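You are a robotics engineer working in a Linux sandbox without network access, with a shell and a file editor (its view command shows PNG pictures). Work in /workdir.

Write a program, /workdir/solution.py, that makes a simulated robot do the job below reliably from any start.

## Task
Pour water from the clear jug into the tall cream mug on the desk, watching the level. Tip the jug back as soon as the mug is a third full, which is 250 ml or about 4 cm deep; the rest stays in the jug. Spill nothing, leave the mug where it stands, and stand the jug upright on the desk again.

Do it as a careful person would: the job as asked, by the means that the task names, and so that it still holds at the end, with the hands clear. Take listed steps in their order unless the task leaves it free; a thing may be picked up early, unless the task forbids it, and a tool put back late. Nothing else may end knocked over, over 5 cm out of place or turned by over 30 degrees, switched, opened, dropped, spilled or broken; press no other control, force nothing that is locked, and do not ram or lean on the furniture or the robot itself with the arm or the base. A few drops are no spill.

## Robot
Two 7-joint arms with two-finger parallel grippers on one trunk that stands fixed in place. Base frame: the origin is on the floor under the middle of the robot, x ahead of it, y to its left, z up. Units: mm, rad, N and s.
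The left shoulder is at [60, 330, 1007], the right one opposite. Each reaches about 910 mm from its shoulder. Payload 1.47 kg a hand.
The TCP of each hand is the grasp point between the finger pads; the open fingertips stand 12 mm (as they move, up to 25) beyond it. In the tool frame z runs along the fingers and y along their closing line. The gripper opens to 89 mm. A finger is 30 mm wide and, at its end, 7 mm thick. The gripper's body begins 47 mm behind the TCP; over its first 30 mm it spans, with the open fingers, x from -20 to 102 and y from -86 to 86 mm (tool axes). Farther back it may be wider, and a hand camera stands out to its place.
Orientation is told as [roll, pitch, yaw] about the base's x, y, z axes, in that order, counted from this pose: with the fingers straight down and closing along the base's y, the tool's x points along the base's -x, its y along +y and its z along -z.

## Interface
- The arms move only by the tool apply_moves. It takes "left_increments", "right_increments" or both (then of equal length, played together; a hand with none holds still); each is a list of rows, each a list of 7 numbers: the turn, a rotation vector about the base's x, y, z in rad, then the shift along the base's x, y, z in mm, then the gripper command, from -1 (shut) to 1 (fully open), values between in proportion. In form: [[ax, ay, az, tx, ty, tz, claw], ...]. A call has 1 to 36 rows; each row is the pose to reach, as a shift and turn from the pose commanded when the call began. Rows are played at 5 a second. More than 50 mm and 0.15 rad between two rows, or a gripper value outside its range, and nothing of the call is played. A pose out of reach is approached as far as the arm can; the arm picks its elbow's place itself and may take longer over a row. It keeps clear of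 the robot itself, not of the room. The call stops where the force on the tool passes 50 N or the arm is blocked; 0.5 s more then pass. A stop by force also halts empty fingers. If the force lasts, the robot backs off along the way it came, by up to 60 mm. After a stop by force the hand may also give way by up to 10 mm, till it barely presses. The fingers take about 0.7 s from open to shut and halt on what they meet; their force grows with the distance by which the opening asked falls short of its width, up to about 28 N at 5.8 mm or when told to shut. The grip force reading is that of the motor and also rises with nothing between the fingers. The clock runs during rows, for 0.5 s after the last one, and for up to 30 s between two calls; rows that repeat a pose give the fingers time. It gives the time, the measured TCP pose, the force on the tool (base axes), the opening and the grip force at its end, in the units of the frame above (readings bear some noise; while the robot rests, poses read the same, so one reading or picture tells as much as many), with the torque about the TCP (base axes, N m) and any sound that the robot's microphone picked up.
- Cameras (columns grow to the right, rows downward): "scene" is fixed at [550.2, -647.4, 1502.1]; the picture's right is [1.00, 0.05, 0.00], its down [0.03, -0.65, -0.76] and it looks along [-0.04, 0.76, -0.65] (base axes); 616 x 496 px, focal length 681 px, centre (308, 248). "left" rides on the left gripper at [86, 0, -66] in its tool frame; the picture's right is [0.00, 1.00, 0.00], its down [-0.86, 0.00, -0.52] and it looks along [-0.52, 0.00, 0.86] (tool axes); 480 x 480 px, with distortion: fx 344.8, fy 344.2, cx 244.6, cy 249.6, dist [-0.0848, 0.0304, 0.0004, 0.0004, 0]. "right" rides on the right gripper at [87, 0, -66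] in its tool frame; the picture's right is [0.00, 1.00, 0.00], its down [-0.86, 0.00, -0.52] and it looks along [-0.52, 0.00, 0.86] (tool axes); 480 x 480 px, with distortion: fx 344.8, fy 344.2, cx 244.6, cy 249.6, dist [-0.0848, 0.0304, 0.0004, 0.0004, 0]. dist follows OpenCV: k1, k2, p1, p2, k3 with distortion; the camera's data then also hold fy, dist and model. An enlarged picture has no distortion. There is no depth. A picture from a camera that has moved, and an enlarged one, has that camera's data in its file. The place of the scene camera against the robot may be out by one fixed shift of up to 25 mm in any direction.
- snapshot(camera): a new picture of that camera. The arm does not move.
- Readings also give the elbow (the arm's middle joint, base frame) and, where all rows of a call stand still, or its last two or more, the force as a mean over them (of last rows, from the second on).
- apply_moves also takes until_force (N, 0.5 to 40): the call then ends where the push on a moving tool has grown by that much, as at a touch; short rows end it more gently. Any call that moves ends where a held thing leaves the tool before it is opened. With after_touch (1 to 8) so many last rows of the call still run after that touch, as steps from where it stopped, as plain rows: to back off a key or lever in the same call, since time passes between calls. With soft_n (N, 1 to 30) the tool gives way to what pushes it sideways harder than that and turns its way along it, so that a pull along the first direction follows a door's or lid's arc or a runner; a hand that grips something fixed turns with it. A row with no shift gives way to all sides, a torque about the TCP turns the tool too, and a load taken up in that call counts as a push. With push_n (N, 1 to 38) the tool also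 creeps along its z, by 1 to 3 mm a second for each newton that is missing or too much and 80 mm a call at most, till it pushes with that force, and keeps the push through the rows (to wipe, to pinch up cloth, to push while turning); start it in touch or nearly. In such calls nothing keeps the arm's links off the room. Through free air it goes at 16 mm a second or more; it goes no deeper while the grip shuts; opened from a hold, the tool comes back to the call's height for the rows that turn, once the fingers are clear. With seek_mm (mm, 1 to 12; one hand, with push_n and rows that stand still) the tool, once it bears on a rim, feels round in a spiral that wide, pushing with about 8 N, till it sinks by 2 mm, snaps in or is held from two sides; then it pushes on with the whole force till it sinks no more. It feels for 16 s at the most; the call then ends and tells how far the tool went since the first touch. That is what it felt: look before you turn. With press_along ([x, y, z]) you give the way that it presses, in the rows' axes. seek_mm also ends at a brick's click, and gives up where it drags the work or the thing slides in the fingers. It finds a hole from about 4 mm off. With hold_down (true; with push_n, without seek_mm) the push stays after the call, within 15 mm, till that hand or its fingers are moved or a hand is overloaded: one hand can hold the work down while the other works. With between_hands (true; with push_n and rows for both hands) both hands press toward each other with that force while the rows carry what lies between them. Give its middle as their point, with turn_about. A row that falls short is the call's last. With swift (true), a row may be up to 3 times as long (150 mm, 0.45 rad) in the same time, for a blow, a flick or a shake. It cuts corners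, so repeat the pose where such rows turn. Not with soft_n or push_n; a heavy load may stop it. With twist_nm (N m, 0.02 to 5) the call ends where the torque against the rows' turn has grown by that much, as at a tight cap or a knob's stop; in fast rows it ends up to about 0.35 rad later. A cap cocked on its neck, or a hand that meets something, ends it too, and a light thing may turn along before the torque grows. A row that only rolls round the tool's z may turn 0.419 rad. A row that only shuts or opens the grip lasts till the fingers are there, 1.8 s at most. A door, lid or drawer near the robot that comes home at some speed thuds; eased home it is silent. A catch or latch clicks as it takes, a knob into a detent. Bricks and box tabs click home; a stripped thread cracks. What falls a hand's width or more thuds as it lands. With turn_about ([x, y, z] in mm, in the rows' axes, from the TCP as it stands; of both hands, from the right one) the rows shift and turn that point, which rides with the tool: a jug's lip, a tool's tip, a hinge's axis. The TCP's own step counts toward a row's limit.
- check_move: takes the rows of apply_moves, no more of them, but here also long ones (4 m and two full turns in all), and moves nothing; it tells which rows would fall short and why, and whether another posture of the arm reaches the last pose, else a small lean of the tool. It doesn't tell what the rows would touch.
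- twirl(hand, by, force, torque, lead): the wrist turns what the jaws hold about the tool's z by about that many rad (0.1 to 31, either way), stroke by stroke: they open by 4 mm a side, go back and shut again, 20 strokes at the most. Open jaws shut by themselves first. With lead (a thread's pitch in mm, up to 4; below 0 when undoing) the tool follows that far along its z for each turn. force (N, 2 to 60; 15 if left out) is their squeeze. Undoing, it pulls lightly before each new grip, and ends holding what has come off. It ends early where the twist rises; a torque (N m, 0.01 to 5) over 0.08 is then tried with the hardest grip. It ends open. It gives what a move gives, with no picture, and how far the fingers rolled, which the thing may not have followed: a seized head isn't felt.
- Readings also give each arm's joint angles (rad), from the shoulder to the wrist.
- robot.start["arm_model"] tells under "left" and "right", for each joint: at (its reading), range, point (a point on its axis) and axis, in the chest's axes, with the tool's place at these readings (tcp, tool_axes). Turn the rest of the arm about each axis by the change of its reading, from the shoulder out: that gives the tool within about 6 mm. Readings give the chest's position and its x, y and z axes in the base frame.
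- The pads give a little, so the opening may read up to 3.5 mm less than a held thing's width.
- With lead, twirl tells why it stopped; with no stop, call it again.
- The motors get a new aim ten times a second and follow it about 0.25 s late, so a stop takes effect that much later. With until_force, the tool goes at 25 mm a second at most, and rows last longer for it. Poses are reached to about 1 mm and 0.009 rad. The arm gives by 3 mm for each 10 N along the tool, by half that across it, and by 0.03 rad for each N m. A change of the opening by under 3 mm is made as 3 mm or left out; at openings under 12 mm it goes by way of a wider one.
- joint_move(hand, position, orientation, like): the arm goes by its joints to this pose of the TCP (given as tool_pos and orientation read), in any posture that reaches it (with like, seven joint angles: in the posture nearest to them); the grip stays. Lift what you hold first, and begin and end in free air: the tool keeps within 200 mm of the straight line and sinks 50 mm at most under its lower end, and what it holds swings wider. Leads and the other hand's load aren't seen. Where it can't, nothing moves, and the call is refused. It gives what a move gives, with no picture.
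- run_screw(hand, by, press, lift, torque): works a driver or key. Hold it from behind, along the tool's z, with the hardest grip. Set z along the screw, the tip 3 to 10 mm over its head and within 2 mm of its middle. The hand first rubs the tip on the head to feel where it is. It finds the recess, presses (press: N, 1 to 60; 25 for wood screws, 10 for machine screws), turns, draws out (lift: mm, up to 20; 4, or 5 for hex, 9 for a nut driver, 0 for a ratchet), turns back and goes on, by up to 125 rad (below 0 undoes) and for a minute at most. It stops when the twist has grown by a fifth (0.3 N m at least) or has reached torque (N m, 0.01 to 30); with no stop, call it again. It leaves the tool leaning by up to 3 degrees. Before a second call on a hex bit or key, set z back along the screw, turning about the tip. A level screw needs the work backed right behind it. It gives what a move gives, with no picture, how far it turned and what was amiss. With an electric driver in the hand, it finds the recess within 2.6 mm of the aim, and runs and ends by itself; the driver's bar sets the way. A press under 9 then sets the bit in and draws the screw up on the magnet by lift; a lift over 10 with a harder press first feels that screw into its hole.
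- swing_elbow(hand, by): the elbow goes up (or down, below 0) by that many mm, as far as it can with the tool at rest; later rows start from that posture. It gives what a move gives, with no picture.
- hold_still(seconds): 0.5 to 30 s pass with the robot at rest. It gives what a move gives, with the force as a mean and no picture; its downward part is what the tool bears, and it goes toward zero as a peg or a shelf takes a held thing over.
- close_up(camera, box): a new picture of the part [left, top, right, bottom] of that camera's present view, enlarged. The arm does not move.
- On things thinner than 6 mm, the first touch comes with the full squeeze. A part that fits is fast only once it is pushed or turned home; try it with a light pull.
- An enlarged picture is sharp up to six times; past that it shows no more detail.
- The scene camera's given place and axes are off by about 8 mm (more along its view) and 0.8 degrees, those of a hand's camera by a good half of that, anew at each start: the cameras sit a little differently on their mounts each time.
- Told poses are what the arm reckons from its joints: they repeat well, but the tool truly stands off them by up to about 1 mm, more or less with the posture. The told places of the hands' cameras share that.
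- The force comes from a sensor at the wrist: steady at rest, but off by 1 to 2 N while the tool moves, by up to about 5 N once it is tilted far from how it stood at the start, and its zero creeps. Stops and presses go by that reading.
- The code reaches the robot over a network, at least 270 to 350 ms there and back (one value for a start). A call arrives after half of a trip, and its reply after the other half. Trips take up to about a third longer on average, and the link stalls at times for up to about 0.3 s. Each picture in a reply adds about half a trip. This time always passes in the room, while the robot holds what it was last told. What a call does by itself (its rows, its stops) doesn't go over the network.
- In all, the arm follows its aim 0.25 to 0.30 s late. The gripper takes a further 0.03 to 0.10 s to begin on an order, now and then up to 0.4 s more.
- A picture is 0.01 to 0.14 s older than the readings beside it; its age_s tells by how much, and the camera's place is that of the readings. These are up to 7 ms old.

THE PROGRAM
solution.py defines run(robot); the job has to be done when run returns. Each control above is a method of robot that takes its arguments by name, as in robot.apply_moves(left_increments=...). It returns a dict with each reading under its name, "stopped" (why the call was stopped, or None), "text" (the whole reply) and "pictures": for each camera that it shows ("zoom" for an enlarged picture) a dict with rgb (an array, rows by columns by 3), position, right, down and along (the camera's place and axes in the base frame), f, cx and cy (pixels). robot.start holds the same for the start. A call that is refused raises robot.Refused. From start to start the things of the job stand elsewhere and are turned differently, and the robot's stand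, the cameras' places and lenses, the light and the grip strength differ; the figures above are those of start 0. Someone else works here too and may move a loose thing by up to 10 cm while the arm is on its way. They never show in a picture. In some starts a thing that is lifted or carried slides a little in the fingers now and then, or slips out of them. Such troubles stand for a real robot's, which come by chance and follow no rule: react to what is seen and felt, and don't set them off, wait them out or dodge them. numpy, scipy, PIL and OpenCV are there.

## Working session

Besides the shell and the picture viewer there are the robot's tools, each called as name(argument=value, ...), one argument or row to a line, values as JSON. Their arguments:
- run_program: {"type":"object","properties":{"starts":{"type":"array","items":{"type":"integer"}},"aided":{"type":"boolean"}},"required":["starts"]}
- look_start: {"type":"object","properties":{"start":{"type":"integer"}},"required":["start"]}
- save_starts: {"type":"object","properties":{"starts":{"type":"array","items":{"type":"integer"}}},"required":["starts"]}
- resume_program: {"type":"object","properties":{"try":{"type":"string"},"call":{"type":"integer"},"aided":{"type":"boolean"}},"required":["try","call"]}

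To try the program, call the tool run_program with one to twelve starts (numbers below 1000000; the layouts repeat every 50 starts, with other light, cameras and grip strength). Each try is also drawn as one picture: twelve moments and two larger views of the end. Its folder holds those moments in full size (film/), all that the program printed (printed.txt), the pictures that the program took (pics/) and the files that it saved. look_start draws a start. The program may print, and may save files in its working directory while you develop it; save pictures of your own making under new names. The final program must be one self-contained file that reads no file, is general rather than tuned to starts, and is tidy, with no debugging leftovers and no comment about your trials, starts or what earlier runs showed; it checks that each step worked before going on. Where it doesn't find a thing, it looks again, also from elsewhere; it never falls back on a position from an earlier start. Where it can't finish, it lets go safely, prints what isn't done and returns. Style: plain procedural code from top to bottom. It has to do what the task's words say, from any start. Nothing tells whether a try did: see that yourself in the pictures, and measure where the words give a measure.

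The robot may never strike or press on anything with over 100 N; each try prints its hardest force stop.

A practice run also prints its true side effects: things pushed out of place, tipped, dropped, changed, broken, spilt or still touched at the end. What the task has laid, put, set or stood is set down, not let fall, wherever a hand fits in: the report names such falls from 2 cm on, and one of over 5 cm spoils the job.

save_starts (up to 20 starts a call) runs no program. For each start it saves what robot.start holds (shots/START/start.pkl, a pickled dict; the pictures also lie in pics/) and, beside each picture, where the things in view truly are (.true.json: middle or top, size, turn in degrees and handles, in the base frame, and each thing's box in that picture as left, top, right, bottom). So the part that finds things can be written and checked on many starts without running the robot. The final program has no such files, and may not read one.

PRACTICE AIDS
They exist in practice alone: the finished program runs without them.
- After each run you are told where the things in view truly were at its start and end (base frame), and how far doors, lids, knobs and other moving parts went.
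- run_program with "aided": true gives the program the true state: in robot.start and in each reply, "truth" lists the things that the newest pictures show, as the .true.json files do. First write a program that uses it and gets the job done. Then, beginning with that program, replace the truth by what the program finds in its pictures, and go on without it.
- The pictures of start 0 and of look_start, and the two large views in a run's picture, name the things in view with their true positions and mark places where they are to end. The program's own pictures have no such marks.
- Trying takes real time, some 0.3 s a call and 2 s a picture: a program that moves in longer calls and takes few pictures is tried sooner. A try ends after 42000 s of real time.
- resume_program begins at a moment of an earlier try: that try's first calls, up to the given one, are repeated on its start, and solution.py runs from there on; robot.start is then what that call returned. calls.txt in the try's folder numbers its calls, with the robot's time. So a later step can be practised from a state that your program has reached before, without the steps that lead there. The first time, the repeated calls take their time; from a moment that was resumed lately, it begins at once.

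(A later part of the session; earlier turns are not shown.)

```bash
cd /workdir; ls; ls dev runs; wc -l dev/main.py; sed -n 1,420p dev/main.py
```

```text
dev
pics
runs
shots
solution.py
start0
tab.py
dev:
base.py
corners.json
e1.py
e2.py
e3.py
e4.py
e5.py
e6.py
e7.py
ed.py
edges.json
jq.py
kin.py
lv.py
main.py
main_v1.py
main_v2.py
main_v3.py
mk.sh
nopour.py
plan.py
see.py
sl.py
sl2.py
t1.py
t2.py
t3.py
t4.py
t5.py
t6.py
t7.py
t8.py
tab2.py
tr.py
track.py
util.py
v.py
wr.py
wrap.py
x1.py
x2.py
x3.py

runs:
002_start1
004_start0
005_start4
006_start16
007_start6
008_start16
009_start16
010_start1
010_start10
010_start13
010_start18
010_start21
010_start22
010_start5
010_start9
011_start3
012_start3
013_start6
014_start0
014_start1
014_start13
014_start19
014_start2
014_start21
014_start25
014_start9
015_start13
015_start21
015_start25
015_start9
016_start13
017_start21
018_start13
018_start21
018_start25
018_start9
019_start0
019_start2
020_start0
021_start13
021_start21
021_start27
021_start9
022_start0
022_start2
022_start21
022_start9
023_start51
023_start53
023_start54
023_start55
023_start57
023_start58
023_start60
023_start61
1039 dev/main.py
"""Pours 250 ml of water from the clear jug into the cream mug and stands the jug up again.

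One hand takes the jug from the side, with a finger through its handle; the camera of the other
hand watches the level in the mug. Upright, the full jug is too much of a lever for that grip, so
it is first rolled onto the edge of its foot and carried tilted. Where the handle points the wrong
way, the jug is turned beforehand with a pinch on its rim.

Units: mm, rad, N, ml. A pose is (place, axes). The jug's frame has its origin in the middle of
the foot, x toward the handle and z up. A stand is (place, yaw) of the upright jug.
"""
from itertools import chain, islice, product

import cv2
import numpy as np
from scipy.optimize import least_squares
from scipy.spatial.transform import Rotation

X, Y, Z = np.eye(3)
DEG = np.pi / 180
DEBUG = {}

# The robot
HANDS = ("left", "right")
OTHER = {"left": "right", "right": "left"}
SIDE = {"left": 1, "right": -1}
SHOULDER = {hand: np.array([60.0, 330.0 * SIDE[hand], 1007.0]) for hand in HANDS}
FINGERS_DOWN = np.diag([-1.0, 1.0, -1.0])
CAMERA_AT = np.array([86.0, 0.0, -66.0])
CAMERA_AXES = Rotation.from_euler("zy", [90 * DEG, -31.1 * DEG]).as_matrix()
PARKED_JOINTS = [0.25, -0.35, 0.0, 1.8, 0.0, 0.93, 0.0]
WRIST_REACH = 615.0
OPEN, HALF_OPEN, SHUT = 1.0, 0.0, -1.0
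HAND_BALLS = np.array([[0, 0, -10, 40], [0, 35, -75, 48], [0, -35, -75, 48], [86, 0, -66, 35],
                       [0, 0, -140, 60], [0, 0, -200, 60], [-40, 0, -260, 80]], float)

# The desk. What stands on it is told from its near left corner: (x from, y from, y to, z from, z to)
DESK = 740.0
DESK_AREA = (np.array([720.0, 40.0]), (260.0, 520.0))
SURVEY_AT = {"left": np.array([690.0, 200.0, 850.0]), "right": np.array([660.0, -150.0, 850.0])}
FURNITURE = ((360, -1400, -90, 175, 600),   # shelf and screens
             (267, -780, -467, 0, 50),      # tablet, leaning back
             (290, -780, -467, 50, 100),
             (313, -780, -467, 100, 150),
             (335, -780, -467, 150, 205),
             (275, -140, -95, 285, 330),    # lamp
             (315, -145, -90, 200, 285))
MOUSE_MAT = -980.0

# The jug and the mug
RIM_HEIGHT = {"jug": 209.0, "mug": 135.0}
HANDLE = np.array([106.5, 0.0, 136.0])
LIP = np.array([-61.0, 0.0, 210.0])
FOOT_EDGE = np.array([-54.0, 0.0, 4.0])
JUG_BALLS = np.array([[0, 0, 50, 60], [0, 0, 105, 58], [0, 0, 160, 54], [-48, 0, 200, 16], [85, 0, 160, 30], [85, 0, 100, 30]]
                     + [[radius * np.cos(angle), radius * np.sin(angle), height, 16]
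                        for radius, height in ((45, 12), (37, 198)) for angle in np.arange(8) * 45 * DEG])
MUG_REACH = 93.0
MUG_BORE, MUG_FLOOR = 46.0, 7.0
ML_PER_MM = np.pi * MUG_BORE ** 2 / 1000
ML_PER_N = 1000 / 9.81
CARRY_TILT, READY_TILT, DRY_TILT, LAST_TILT = 48 * DEG, 54 * DEG, 63 * DEG, 100 * DEG
CARRY_HEIGHT = DESK + 205
MOST_SLIDE = 40.0
PLAY = np.array([3.0, 9.0, 6.0, 7 * DEG, 3.5 * DEG, 5 * DEG])   # how the jug may shift and turn in the fingers

# The pour
WANTED, ENOUGH = 250.0, 220.0
ML_PER_RAD = 24.0 / DEG   # what leaves the jug for more tilt, once the water runs
PORTION = 52.0            # the most for one step of tilt; enough for a steady stream, as a trickle sprays
RUN_ON = 25.0             # what still follows when the jug is tipped back

AROUND = np.arange(0, 360, 4) * DEG


class Trouble(Exception):
    """A step has not worked."""


# ---------------------------------------------------------------- geometry

def unit(vector):
    return vector / np.linalg.norm(vector)


def turn(axis, angle):
    return Rotation.from_rotvec(axis * angle).as_matrix()


def spoke(angle):
    """Level unit vectors that point along these angles."""
    return np.stack([np.cos(angle), np.sin(angle), np.zeros_like(angle)], -1)


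def bearing(vector):
    return np.arctan2(vector[1], vector[0])


def wrapped(angle):
    return (angle + np.pi) % (2 * np.pi) - np.pi


def apart(a, b):
    return np.linalg.norm((a - b)[:2])


def shifted(pose, by):
    return pose[0] + by, pose[1]


def turn_between(a, b):
    return Rotation.from_matrix(b[1] @ a[1].T).as_rotvec()


def between(a, b, share):
    return a[0] + share * (b[0] - a[0]), turn(turn_between(a, b), share) @ a[1]


def eased(count):
    """Shares of a way that begins and ends gently."""
    return (1 - np.cos(np.arange(1, count + 1) * np.pi / count)) / 2


# ---------------------------------------------------------------- moving

def measured_pose(reply, hand):
    axes = Rotation.from_euler("xyz", reply[hand + "_orientation"]).as_matrix() @ FINGERS_DOWN
    return np.array(reply[hand + "_tool_pos"], float), axes


def rows_for(s, hand, poses):
    aim = s["aim"][hand]
    rows = [np.r_[turn_between(aim, pose), pose[0] - aim[0], s["grip"][hand]].tolist() for pose in poses]
    return {hand + "_increments": rows}


def play(s, hand, poses, **options):
    """Plays the poses as rows. Tells whether the hand went all the way."""
    reply = s["reply"] = s["robot"].apply_moves(**rows_for(s, hand, poses), **options)
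    arrived = not reply["stopped"] and "out of reach" not in reply["text"]
    s["aim"][hand] = poses[-1] if arrived else measured_pose(reply, hand)
    return arrived


def try_move(s, hand, pose, step=45.0, turn_step=0.13, **options):
    """Goes straight to the pose, by at most step and turn_step a row, in as many calls as that takes."""
    aim = s["aim"][hand]
    rows = np.pi / 2 * max(np.linalg.norm(pose[0] - aim[0]) / step, np.linalg.norm(turn_between(aim, pose)) / turn_step)
    calls = int(rows / 35) + 1
    shares = eased(int(rows / calls) + 1)
    return all(play(s, hand, [between(aim, pose, (call + share) / calls) for share in shares], **options)
               for call in range(calls))


def move(s, hand, pose, step=45.0, turn_step=0.13):
    if not try_move(s, hand, pose, step, turn_step):
        raise Trouble(f"the {hand} hand did not get through ({s['reply']['stopped'] or 'out of reach'})")


def set_grip(s, hand, grip):
    """Opens or shuts the fingers and gives their opening."""
    s["grip"][hand] = grip
    play(s, hand, [s["aim"][hand]] * 5)
    return s["reply"][hand + "_grip_width"]


def downward_force(s, hand, seconds=0.6):
    s["reply"] = s["robot"].hold_still(seconds=seconds)
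    return -s["reply"][hand + "_mean force"][2]


def in_reach(s, hand, poses):
    return "every row is in reach" in s["robot"].check_move(**rows_for(s, hand, poses))["text"]


def wrist_distance(hand, pose):
    """How far the wrist joint has to be from the shoulder for this pose."""
    place, axes = pose
    outward = Z + spoke(bearing(place - SHOULDER[hand]))
    across = unit(outward - axes[:, 2] * (outward @ axes[:, 2]))
    return np.linalg.norm(place - 247 * axes[:, 2] - 76 * across - SHOULDER[hand])


def look_pose(hand, target, distance, elevation, roll=0.0):
    """The pose from which the hand's camera looks down at the target, from the side of its own shoulder."""
    back = spoke(bearing(SHOULDER[hand] - target))
    along = -np.cos(elevation) * back - np.sin(elevation) * Z
    down = turn(along, roll) @ unit(back - along * (back @ along))
    axes = np.column_stack([np.cross(down, along), down, along]) @ CAMERA_AXES.T
    return target - distance * along - axes @ CAMERA_AT, axes


def survey_pose(hand):
    return look_pose(hand, SURVEY_AT[hand], 560, 78 * DEG)


def level_pose(hand):
    """Fingers level in the plane of the parked arm. By way of this pose the wrist stays far from its ends."""
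    ahead = spoke(bearing(SURVEY_AT[hand] - SHOULDER[hand]))
    return SHOULDER[hand] + 610 * ahead + 90 * Z, np.column_stack([Z, np.cross(ahead, Z), ahead])


def swing_to_park(s, hand):
    """Goes by the joints to the survey pose with the elbow up, if the robot finds a way."""
    place, axes = survey_pose(hand)
    angles = Rotation.from_matrix(axes @ FINGERS_DOWN).as_euler("xyz")
    try:
        s["reply"] = s["robot"].joint_move(hand=hand, position=place.tolist(), orientation=angles.tolist(), like=PARKED_JOINTS)
    except s["robot"].Refused:
        return
    s["aim"][hand] = measured_pose(s["reply"], hand) if s["reply"]["stopped"] else (place, axes)


def park(s, hand):
    swing_to_park(s, hand)
    s["grip"][hand] = OPEN
    move(s, hand, survey_pose(hand))


def fingers_down(hand, place):
    """A pose toward this place that is easy to reach, with the fingers down and the wrist in the middle of its turn."""
    ahead = spoke(bearing(place - SHOULDER[hand]))
    return place - max(0, apart(place, SHOULDER[hand]) - 540) * ahead, np.column_stack([ahead, np.cross(-Z, ahead), -Z])


def withdraw(s, hand):
    """Takes the empty hand straight up, clear of the things on the desk, and parks it."""
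    place, axes = s["aim"][hand]
    try_move(s, hand, (np.r_[place[:2], max(place[2], DESK + 310)], axes), 30)
    if s["aim"][hand][0][2] < DESK + 250:
        raise Trouble(f"the {hand} hand did not get clear of the desk")
    if axes[2, 2] < -0.8:
        move(s, hand, fingers_down(hand, s["aim"][hand][0]))
    park(s, hand)


# ---------------------------------------------------------------- pictures

def project(pic, points):
    rays = points - pic["position"]
    depth = np.maximum(rays @ pic["along"], 1.0)
    x, y = rays @ pic["right"] / depth, rays @ pic["down"] / depth
    k1, k2 = pic["dist"][:2] if "dist" in pic else (0.0, 0.0)
    off_axis = np.minimum(x * x + y * y, 1.5)
    gain = 1 + k1 * off_axis + k2 * off_axis ** 2
    return np.stack([pic["cx"] + pic["f"] * gain * x, pic["cy"] + pic.get("fy", pic["f"]) * gain * y], -1)


def sample(pic, layer, points):
    """The layer's values where the picture shows these points; NaN outside it."""
    return cv2.remap(layer, project(pic, points).astype(np.float32), None, cv2.INTER_LINEAR, borderValue=np.nan)


def log_channel(pic, channel):
    return np.log(pic["rgb"][..., channel].astype(np.float32) + 25)


def camera_axes(pic):
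    return np.column_stack([pic["right"], pic["down"], pic["along"]])


def take_picture(s, camera, around=None, radius=None):
    """A whole picture, or a close-up of the ball around a point, with the camera's place corrected."""
    if around is None:
        pic = s["robot"].snapshot(camera=camera)["pictures"][camera]
    else:
        lens = s["robot"].start["pictures"][camera]
        place, axes = s["aim"][camera]
        x, y, depth = (around - place - axes @ CAMERA_AT) @ axes @ CAMERA_AXES
        size = lens["rgb"].shape[0]
        half = np.clip(lens["f"] * radius / depth, size / 12, size / 2)
        middle = np.clip(np.array([lens["cx"], lens["cy"]]) + lens["f"] * np.array([x, y]) / depth, half, size - half)
        box = np.r_[middle - half, middle + half].round().astype(int).tolist()
        pic = s["robot"].close_up(camera=camera, box=box)["pictures"]["zoom"]
    return dict(pic, position=pic["position"] + camera_axes(pic) @ s["camera_error"][camera])


def rim_radius(thing, angle):
    """The rim's middle line; the jug's has its spout at 180 degrees."""
    if thing == "mug":
        return np.full(np.shape(angle), 49.3)
    return 48.5 + 12.5 * np.exp(-(wrapped(angle - np.pi) / 0.328) ** 2)


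def rim_layer(pic, thing):
    return log_channel(pic, 0 if thing == "jug" else 2)


def rim_contrast(thing, across, blur):
    """How much a line looks like the rim: the jug's is a dark stroke, the mug's a bright band.

    across(offset) gives the picture's values so many mm outside the line.
    """
    if thing == "jug":
        contrast = np.minimum(across(-2 - blur), across(2 + blur)) - (across(-0.6) + across(0.6)) / 2
    else:
        contrast = across(2 - blur) - across(2 + blur) + across(blur - 2) - across(-2 - blur)
    return np.nan_to_num(contrast)


def rim_candidates(pic, thing, middle, axes, extent):
    """The places within extent of middle, in the plane of axes, that are most clearly ringed by a rim."""
    step, border = 1.5, 40
    us, vs = (np.arange(-half - border * step, half + border * step, step) for half in extent)
    grid = middle + us[:, None, None] * axes[:, 0] + vs[None, :, None] * axes[:, 1]
    pixels_a_step = pic["f"] * step / np.linalg.norm(middle - pic["position"])
    flat = sample(pic, cv2.GaussianBlur(rim_layer(pic, thing), (0, 0), 0.4 * pixels_a_step), grid)
    score = np.zeros((len(us) - 2 * border, len(vs) - 2 * border), np.float32)

    def ring_part(way, radius):
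        def across(offset):
            i, j = np.rint(border + way[:2] * (radius + offset) / step).astype(int)
            return flat[i:i + score.shape[0], j:j + score.shape[1]]
        return rim_contrast(thing, across, 2.2)

    for way in spoke(AROUND[::2]):
        score += np.clip(np.max([ring_part(way, radius) for radius in (47.5, 49.0, 50.5)], 0), 0, 0.5)
    places = []
    for _ in range(4):
        i, j = np.unravel_index(score.argmax(), score.shape)
        places.append(grid[i + border, j + border])
        score[max(i - 8, 0):i + 9, max(j - 8, 0):j + 9] = 0
    return places


def fit_rim(pic, thing, middle, axes, scale=1.0):
    """Fits the outline in the plane of axes. "seen" is the share of it that the picture bears out."""
    layer = rim_layer(pic, thing)
    blur = np.clip(1.3 * np.linalg.norm(middle - pic["position"]) / pic["f"], 0.8, 2.2)
    radius = rim_radius(thing, AROUND)
    slope = (rim_radius(thing, AROUND + 0.01) - rim_radius(thing, AROUND - 0.01)) / 0.02
    cos, sin = np.cos(AROUND), np.sin(AROUND)
    effect = np.column_stack([cos + sin * slope / radius, sin - cos * slope / radius, -slope, radius])
    for reach in (5.0, 3.0, 2.0):
        offsets = np.arange(-reach, reach + 0.01, 0.25)
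        ways = (spoke(AROUND) @ axes.T)[:, None]
        radii = (scale * radius[:, None] + offsets)[..., None]
        contrast = rim_contrast(thing, lambda offset: sample(pic, layer, middle + ways * (radii + offset)), blur)
        miss, weight = offsets[contrast.argmax(1)], np.clip(contrast.max(1) / 0.3, 0, 1)
        change = least_squares(lambda c: np.r_[weight * (effect @ c - miss), c * [0.02, 0.02, 2, 8]],
                               np.zeros(4), loss="cauchy", f_scale=0.7).x
        middle, axes, scale = middle + axes[:, :2] @ change[:2], axes @ turn(Z, change[2]), scale + change[3]
    return {"middle": middle, "axes": axes, "scale": scale, "pic": pic,
            "by_size": pic["position"] + (middle - pic["position"]) / scale,
            "seen": np.mean(weight * (np.abs(effect @ change - miss) < 1.0))}


def fit_spout(rim):
    """Turns a fitted jug rim so that its spout lies where the dark line leaves the circle."""
    layer = rim_layer(rim["pic"], "jug")
    sector = np.arange(164, 197, 4) * DEG
    ways = spoke(AROUND[:, None] + sector) @ rim["axes"].T

    def support(radius):
        def contrast(shift):
            radii = (rim["scale"] * radius + shift)[:, None]
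            return rim_contrast("jug", lambda offset: sample(rim["pic"], layer, rim["middle"] + ways * (radii + offset)), 2.0)
        return np.clip(np.max([contrast(shift) for shift in (-1, 0, 1)], 0), 0, 0.5).sum(1)

    score = support(rim_radius("jug", sector)) - support(rim_radius("jug", 0 * sector))
    return fit_rim(rim["pic"], "jug", rim["middle"], rim["axes"] @ turn(Z, AROUND[score.argmax()]), rim["scale"])


def find_rim(pic, thing, middle, extent, axes=np.eye(3)):
    """The thing's rim within extent of middle, or None."""
    rims = [fit_rim(pic, thing, place, axes) for place in rim_candidates(pic, thing, middle, axes, extent)]
    if thing == "jug":
        rims = [fit_spout(rim) for rim in rims]
    rim = max(rims, key=lambda rim: rim["seen"])
    return rim if rim["seen"] > (0.45 if thing == "jug" else 0.55) and abs(rim["scale"] - 1) < 0.1 else None


def find_on_desk(pic, thing):
    middle, extent = DESK_AREA
    return find_rim(pic, thing, np.r_[middle, DESK + RIM_HEIGHT[thing]], extent)


def find_desk_corner(pic):
    """The near left corner of the orange desk top, or None."""
    xs, ys = np.arange(380.0, 920.0, 2), np.arange(-100.0, 760.0, 2)
    grid = np.stack(np.meshgrid(xs, ys, [DESK], indexing="ij"), -1)[:, :, 0]
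    warmth = sample(pic, log_channel(pic, 0) - log_channel(pic, 2), grid)

    def border(places, values):
        strength = np.clip(np.nan_to_num(values[6:] - values[:-6]), 0, 0.5).mean(1)
        strength = np.convolve(strength, np.ones(5) / 5, "same")
        return places[strength.argmax() + 3] if strength.max() > 0.12 else None

    front = border(xs, warmth[xs < 700][:, ys < 450])
    end = front and border(ys[::-1], warmth[(xs > front) & (xs < front + 300)][:, ys > 450].T[::-1])
    return np.array([front, end, DESK]) if end else None


def fit_held_jug(pic, jug):
    """Fits the rim of a jug that is held in about this pose, by ever finer random guesses.

    Gives how far the lip is off its place, or None if the rim is not seen.
    """
    pixels_a_mm = pic["f"] / np.linalg.norm(jug[0] - pic["position"])
    brush = cv2.getStructuringElement(cv2.MORPH_ELLIPSE, (2 * int(3 * pixels_a_mm) + 1,) * 2)
    layer = cv2.GaussianBlur(rim_layer(pic, "jug"), (0, 0), 0.4 * pixels_a_mm)
    strokes = np.clip(cv2.morphologyEx(layer, cv2.MORPH_BLACKHAT, brush) / 0.4, 0, 1)
    outline = np.vstack([spoke(AROUND) * rim_radius("jug", AROUND)[:, None] + RIM_HEIGHT["jug"] * Z, LIP])
    draw = np.random.default_rng(0)
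    guesses = 1.3 * draw.normal(size=(6000, 6))
    for blur in (4, 3, 2, 1.5, 1, 0.7, 0.5):
        shifts, turns = np.hsplit(guesses * PLAY, 2)
        rims = HANDLE + shifts[:, None] + (outline - HANDLE) @ Rotation.from_rotvec(-turns).as_matrix()
        blurred = cv2.GaussianBlur(strokes, (0, 0), blur * pixels_a_mm)
        seen = np.nan_to_num(sample(pic, blurred, jug[0] + rims @ jug[1].T)).mean(1)
        best = np.argsort(0.002 * np.sum(guesses ** 2, 1) - seen)[:100]
        guesses = guesses[draw.choice(best, 3000)] + blur / 12 * draw.normal(size=(3000, 6))
    DEBUG["fit"] = seen[best[0]]
    return jug[1] @ (rims[best[0], -1] - LIP) if seen[best[0]] > 0.45 else None


def volume_seen(rim, about):
    """The ml in the mug by the line where grey water meets its cream far wall, looked for near about; or None."""
    pic = dict(rim["pic"], position=rim["pic"]["position"] + rim["middle"] - rim["by_size"])
    depths = about / ML_PER_MM + np.arange(-14.0, 14.1, 0.25)
    ways = spoke(bearing(rim["middle"] - pic["position"]) + np.arange(-30, 31) * DEG)
```

```bash
cd /workdir; sed -n 420,760p dev/main.py
```

```text
    ways = spoke(bearing(rim["middle"] - pic["position"]) + np.arange(-30, 31) * DEG)
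    wall = rim["middle"] + MUG_BORE * ways + (MUG_FLOOR + depths - RIM_HEIGHT["mug"])[:, None, None] * Z
    warmth = np.median(sample(pic, log_channel(pic, 0) - log_channel(pic, 2), wall), 1)
    steepness = (pic["position"] - rim["middle"])[2] / apart(pic["position"], rim["middle"])
    warmth[MUG_FLOOR + depths < RIM_HEIGHT["mug"] - 1.9 * MUG_BORE * steepness] = np.nan
    rise = np.nan_to_num(np.convolve(warmth, np.r_[np.ones(8), 0, -np.ones(8)] / 8, "valid"))
    return depths[rise.argmax() + 8] * ML_PER_MM if rise.max() > 0.045 else None


# ---------------------------------------------------------------- finding things

def rim_at(s, thing):
    return s[thing]["middle"]


def stand_of(rim):
    return rim["middle"] - RIM_HEIGHT["jug"] * Z, bearing(rim["axes"][:, 0])


def note_stand(s, stand):
    s["jug"] = {"middle": stand[0] + RIM_HEIGHT["jug"] * Z, "axes": turn(Z, stand[1])}


def close_up_of(s, hand, thing):
    return take_picture(s, hand, rim_at(s, thing), 95)


def sight(s, hand, thing):
    """The thing's rim in a close-up of the place where it was last seen, or None."""
    return find_rim(close_up_of(s, hand, thing), thing, rim_at(s, thing), (30, 30))


def search(s, thing, hands):
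    """Looks for the thing all over the desk, from one place after another."""
    for shift in (0 * X, -130 * Y, 130 * Y, -90 * X):
        for hand in hands:
            move(s, hand, look_pose(hand, SURVEY_AT[hand] + shift, 560, 78 * DEG))
            rim = find_on_desk(take_picture(s, hand), thing)
            park(s, hand)
            if rim:
                return rim
        rim = find_on_desk(take_picture(s, "scene"), thing)
        if rim:
            return rim
    raise Trouble(f"the {thing} is not to be seen standing on the desk")


def view_of(s, hand, thing, distance, elevation):
    """A look pose for the thing, from farther back where the arm is too short or the other hand in the way."""
    other_hand = balls_of([], [s["aim"][OTHER[hand]]])
    for more, less in ((0, 0), (50, 0), (100, 1), (150, 2), (200, 4), (250, 7), (300, 10)):
        pose = look_pose(hand, rim_at(s, thing), distance + more, elevation - less * DEG)
        if (wrist_distance(hand, pose) < WRIST_REACH and room_between(balls_of([], [pose]), other_hand) > 60
                and in_reach(s, hand, [pose])):
            break
    return pose


def locate(s, hand, thing, distance, elevation, free_hands):
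    """Takes a close look at the thing, following it if it has gone elsewhere. The hand stays there."""
    for _ in range(4):
        move(s, hand, view_of(s, hand, thing, distance, elevation))
        rim = sight(s, hand, thing)
        if rim:
            s[thing] = rim
            return rim
        rim = find_on_desk(take_picture(s, hand), thing)
        if not rim:
            park(s, hand)
        s[thing] = rim or search(s, thing, free_hands)
    raise Trouble(f"no clear view of the {thing}")


def calibrate(s, hand, thing):
    """Finds how far the camera sits off its told place, from three differently rolled views of a rim."""
    for _ in range(3):
        rims = [locate(s, hand, thing, 340, 70 * DEG, HANDS)]
        for roll in (-35 * DEG, 35 * DEG):
            if try_move(s, hand, look_pose(hand, rim_at(s, thing), 340, 68 * DEG, roll)):
                rims.append(sight(s, hand, thing))
        if len(rims) < 3 or not all(rims):
            continue
        system = np.vstack([np.hstack([-camera_axes(rim["pic"]), np.eye(3)[:, :2]]) for rim in rims])
        seen = np.concatenate([rim["by_size"] - rim_at(s, thing)[2] * Z for rim in rims])
        answer = np.linalg.lstsq(system, seen, rcond=None)[0]
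        if np.abs(system @ answer - seen).max() < 3.0:
            s["camera_error"][hand] = s["camera_error"][hand] + answer[:3]
            s[thing] = dict(rims[0], middle=np.r_[answer[3:], rim_at(s, thing)[2]])
            break
    park(s, hand)


def find_desk(s):
    for shift in (0 * X, 100 * Y, 80 * X + 100 * Y):
        move(s, "left", look_pose("left", SURVEY_AT["left"] + shift, 560, 78 * DEG))
        corner = find_desk_corner(take_picture(s, "left"))
        if corner is not None:
            park(s, "left")
            return corner
    raise Trouble("the desk's corner is not to be seen")


def survey(s):
    for hand in HANDS:
        swing_to_park(s, hand)
    for hand in HANDS:
        park(s, hand)
    s["corner"] = find_desk(s)
    pics = {hand: take_picture(s, hand) for hand in HANDS}
    for hand, thing in (("right", "jug"), ("left", "mug")):
        s[thing] = find_on_desk(pics[hand], thing) or find_on_desk(pics[OTHER[hand]], thing) or search(s, thing, HANDS)
    calibrate(s, "left", "mug")
    calibrate(s, "right", "jug")


def look_again(s, thing):
    hand = min(HANDS, key=lambda hand: apart(rim_at(s, thing), SHOULDER[hand]))
    locate(s, hand, thing, 360, 70 * DEG, HANDS)
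    park(s, hand)


def jug_is_in_place(s, pic):
    """Whether the picture shows the jug's rim where it was last seen."""
    rim = fit_rim(pic, "jug", rim_at(s, "jug"), s["jug"]["axes"])
    return rim["seen"] > 0.35 and apart(rim["middle"], rim_at(s, "jug")) < 7


def mug_has_moved(s, pic):
    """Whether the picture shows the mug away from where it was last seen."""
    rim = find_on_desk(pic, "mug")
    moved = rim and apart(rim["middle"], rim_at(s, "mug")) > 20
    if moved:
        s["mug"] = rim
    return moved


# ---------------------------------------------------------------- planning

def tipped(stand, tilt):
    """The jug's pose when it is rolled from its stand onto the foot's edge under the spout."""
    upright = turn(Z, stand[1])
    axes = upright @ turn(Y, -tilt)
    return stand[0] + upright @ (FOOT_EDGE - FOOT_EDGE[2] * tilt * X) - axes @ FOOT_EDGE, axes


def hanging(lip, yaw, tilt):
    axes = turn(Z, yaw) @ turn(Y, -tilt)
    return lip - axes @ LIP, axes


def pouring(s, yaw, tilt):
    """The jug's pose with its lip just above the mug's mouth; higher while the tilt is small."""
    return hanging(rim_at(s, "mug") + 17 * spoke(yaw) + (14 + 1.6 * max(0, 69 - tilt / DEG)) * Z, yaw, tilt)


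def aloft(jug):
    """The pose straight above this one in which the jug is carried, high enough to pass over the mug."""
    place, axes = hanging(jug[0] + jug[1] @ LIP, bearing(jug[1][:, 1]) - 90 * DEG, CARRY_TILT)
    return np.r_[place[:2], CARRY_HEIGHT], axes


def tilt_of(axes):
    return np.arctan2(axes[2, 0], axes[2, 2])


def grip_axes(hand, tilt):
    """The hand's axes in the jug's frame. Near the desk the fingers point a little down, which keeps the wrist off it."""
    forward = -SIDE[hand] * Y
    lean = 4 * DEG * np.clip(1 - tilt / (35 * DEG), 0, 1)
    return turn(Y, 3 * DEG) @ turn(X, SIDE[hand] * lean) @ np.column_stack([Z, np.cross(forward, Z), forward])


def on_handle(hand, jug):
    """The hand's pose on the handle of a jug in this pose."""
    return jug[0] + jug[1] @ HANDLE, jug[1] @ grip_axes(hand, tilt_of(jug[1]))


def beside_handle(hand, stand):
    pose = on_handle(hand, tipped(stand, 0))
    return shifted(pose, -70 * pose[1][:, 2])


def placed(balls, pose):
    return np.column_stack([pose[0] + balls[:, :3] @ pose[1].T, balls[:, 3]])


def balls_of(jugs, hands):
    return np.vstack([placed(JUG_BALLS, jug) for jug in jugs] + [placed(HAND_BALLS, pose) for pose in hands])


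def room_between(balls, others):
    return np.min(np.linalg.norm(balls[:, None, :3] - others[:, :3], axis=2) - balls[:, 3:] - others[:, 3])


def room_to_furniture(s, balls):
    x, y, z = (balls[:, :3] - s["corner"]).T
    gaps = [np.linalg.norm([np.maximum(x0 - x, 0), y - np.clip(y, y0, y1), z - np.clip(z, z0, z1)], axis=0)
            for x0, y0, y1, z0, z1 in FURNITURE]
    return np.min(gaps - balls[:, 3])


def room_to_mug(s, balls):
    offset = balls[:, :3] - rim_at(s, "mug")
    beside = np.maximum(np.hypot(offset[:, 0], offset[:, 1]) - MUG_REACH, 0)
    return np.min(np.hypot(beside, np.maximum(offset[:, 2], 0)) - balls[:, 3])


def handle_yaw(hand, place, inward):
    """The jug's yaw at which the hand comes at it from its shoulder, turned inward by so much."""
    return bearing(place - SHOULDER[hand]) + SIDE[hand] * (90 * DEG - inward)


def handle_in_reach(s, hand, poses):
    return in_reach(s, hand, poses if s["lifted"] else [level_pose(hand)] + poses)


def pour_poses(s, hand, yaw):
    jugs = [pouring(s, yaw, tilt) for tilt in (READY_TILT, 75 * DEG, LAST_TILT)]
    jugs.insert(0, aloft(jugs[0]))
    return jugs, [on_handle(hand, jug) for jug in jugs]


def choose_pour(s, hand):
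    """How awkward it is to pour with this hand and the jug's yaw for it, or None."""
    options = []
    for inward in np.arange(-60, 31, 5) * DEG:
        yaw = handle_yaw(hand, rim_at(s, "mug"), inward)
        jugs, hands = pour_poses(s, hand, yaw)
        room = room_to_furniture(s, balls_of(jugs, hands))
        stretch = max(wrist_distance(hand, pose) for pose in hands)
        if room > -5 and stretch < WRIST_REACH + 15:
            options.append((abs(inward) / DEG + 3 * max(0, 30 - room) + max(0, stretch - 570), yaw, hands))
    options.sort(key=lambda option: option[0])
    return next(((cost, yaw) for cost, yaw, hands in options[:6] if handle_in_reach(s, hand, hands)), None)


def stand_poses(hand, stand):
    jugs = [tipped(stand, tilt) for tilt in (0, CARRY_TILT / 2, CARRY_TILT)]
    jugs.append(aloft(jugs[-1]))
    beside = beside_handle(hand, stand)
    return jugs, [shifted(beside, 200 * Z), beside] + [on_handle(hand, jug) for jug in jugs]


def stand_suits(s, hand, stand, spare):
    """Whether the hand can take and tip the jug on this stand, with so many mm to spare."""
    place, yaw = stand
    inward = SIDE[hand] * wrapped(handle_yaw(hand, place, 0) - yaw)
    foot_edge = place + FOOT_EDGE[0] * spoke(yaw) - s["corner"]
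    if not -35 * DEG < inward < 40 * DEG or foot_edge[0] < 15 + spare or foot_edge[1] < MOUSE_MAT + spare:
        return False
    jugs, hands = stand_poses(hand, stand)
    balls = balls_of(jugs, hands)
    distances = [wrist_distance(hand, pose) for pose in hands]
    return (min(room_to_mug(s, balls), room_to_furniture(s, balls)) > 5 + spare
            and 310 + spare < min(distances) and max(distances) < WRIST_REACH - spare
            and handle_in_reach(s, hand, hands))


def free_places(s, near):
    """Places on the bare desk, on the same side of the mug as near, where the jug can be turned; the nearest first."""
    mug = rim_at(s, "mug")
    places = [s["corner"] + [x, y, 0] for x in (80, 105, 130, 155) for y in np.arange(MOUSE_MAT + 75, -150, 25)]
    places = [place for place in places
              if apart(place, mug) > MUG_REACH + 130 and (place[1] < mug[1]) == (near[1] < mug[1])]
    return sorted(places, key=lambda place: apart(place, near))


def stands_for(s, hand, near):
    """Roomy stands for this hand, the nearest first."""
    for place in free_places(s, near):
        stands = [(place, handle_yaw(hand, place, inward * DEG)) for inward in (10, -10, 30)]
        yield from islice((stand for stand in stands if stand_suits(s, hand, stand, 15)), 1)


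def on_rim(stand, pinch):
    """The hand's pose for a pinch: its angle from the handle, the side its camera is on, and its lean."""
    angle, side, lean = pinch
    outward = spoke(stand[1] + angle)
    axes = np.column_stack([side * np.cross(outward, Z), -side * outward, -Z]) @ turn(Y, lean)
    return stand[0] + 47.5 * outward + (194 if lean else 184) * Z, axes


def way_of_jug(s, start, goal, by):
    """Stands that take the jug to the goal and turn it by so much, first clear of its neighbours; or None."""
    first_room = [room(s, balls_of([tipped(start, 0)], [])) for room in (room_to_mug, room_to_furniture)]
    for lead in (0.0, 0.5, 1.0):
        clear = start[0] + lead * (goal - start[0])
        way = [start] + [(clear + share * (goal - clear), start[1] + share * by) for share in np.linspace(0, 1, 7)]
        balls = balls_of([tipped(stand, 0) for stand in way[1:]], [])
        if room_to_mug(s, balls) >= min(first_room[0], 5) and room_to_furniture(s, balls) >= min(first_room[1], 5):
            return way
    return None


def choose_pinch(s, way):
    """The hand and its poses that take the jug along the way, or None."""
    options = []
    for pinch in product(np.array([-115, -90, -65, 65, 90, 115]) * DEG, (1, -1), (0, 30 * DEG)):
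        poses = [on_rim(stand, pinch) for stand in way]
        poses = [shifted(poses[0], 110 * Z)] + poses + [shifted(poses[-1], 110 * Z)]
        for hand in HANDS if room_to_furniture(s, balls_of([], poses)) > 10 else ():
            twist = np.abs(np.unwrap([wrapped(bearing(axes[:, 0]) - bearing(place - SHOULDER[hand]))
                                      for place, axes in poses])).max()
            if twist < (60 if pinch[2] else 150) * DEG:
                stretch = max(wrist_distance(hand, pose) for pose in poses)
                cost = 0.3 * twist / DEG + max(0, stretch - 560) + 200 * pinch[2] + 0.3 * abs(abs(pinch[0]) / DEG - 90)
                if stretch < WRIST_REACH + 10:
                    options.append((cost, hand, poses))
    options.sort(key=lambda option: option[0])
    return next(((hand, poses) for _, hand, poses in options[:6]
                 if in_reach(s, hand, [fingers_down(hand, poses[0][0])] + poses)), None)


def one_shift(s, start, goals):
    """The way, hand and poses that bring the jug to one of the goals with a single pinch, or None."""
    for place, yaw in goals:
        by = wrapped(yaw - start[1])
        for angle in (by, by - np.sign(by) * 2 * np.pi)[:1 + int(abs(by) > 120 * DEG)]:
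            way = way_of_jug(s, start, place, angle)
            choice = way and choose_pinch(s, way)
            if choice:
                return way, *choice
    return None


def plan_shift(s, hand):
    """How many pinches bring the jug to a stand that suits this hand, and the first of them; or None."""
    start = stand_of(s["jug"])
    if stand_suits(s, hand, start, 0):
        return 0, None
    goals = list(islice(stands_for(s, hand, start[0]), 8))
    shift = one_shift(s, start, goals)
    if shift:
        return 1, shift
    places = sorted(free_places(s, start[0]), key=lambda place: apart(place, start[0]) + 3 * place[0])
    for stop in [(place, start[1] + by * DEG) for place in places[:8] for by in (0, -45, 45)]:
        shift = one_shift(s, start, [stop])
        if shift and one_shift(s, stop, goals[:3]):
            return 2, shift
    return None
```

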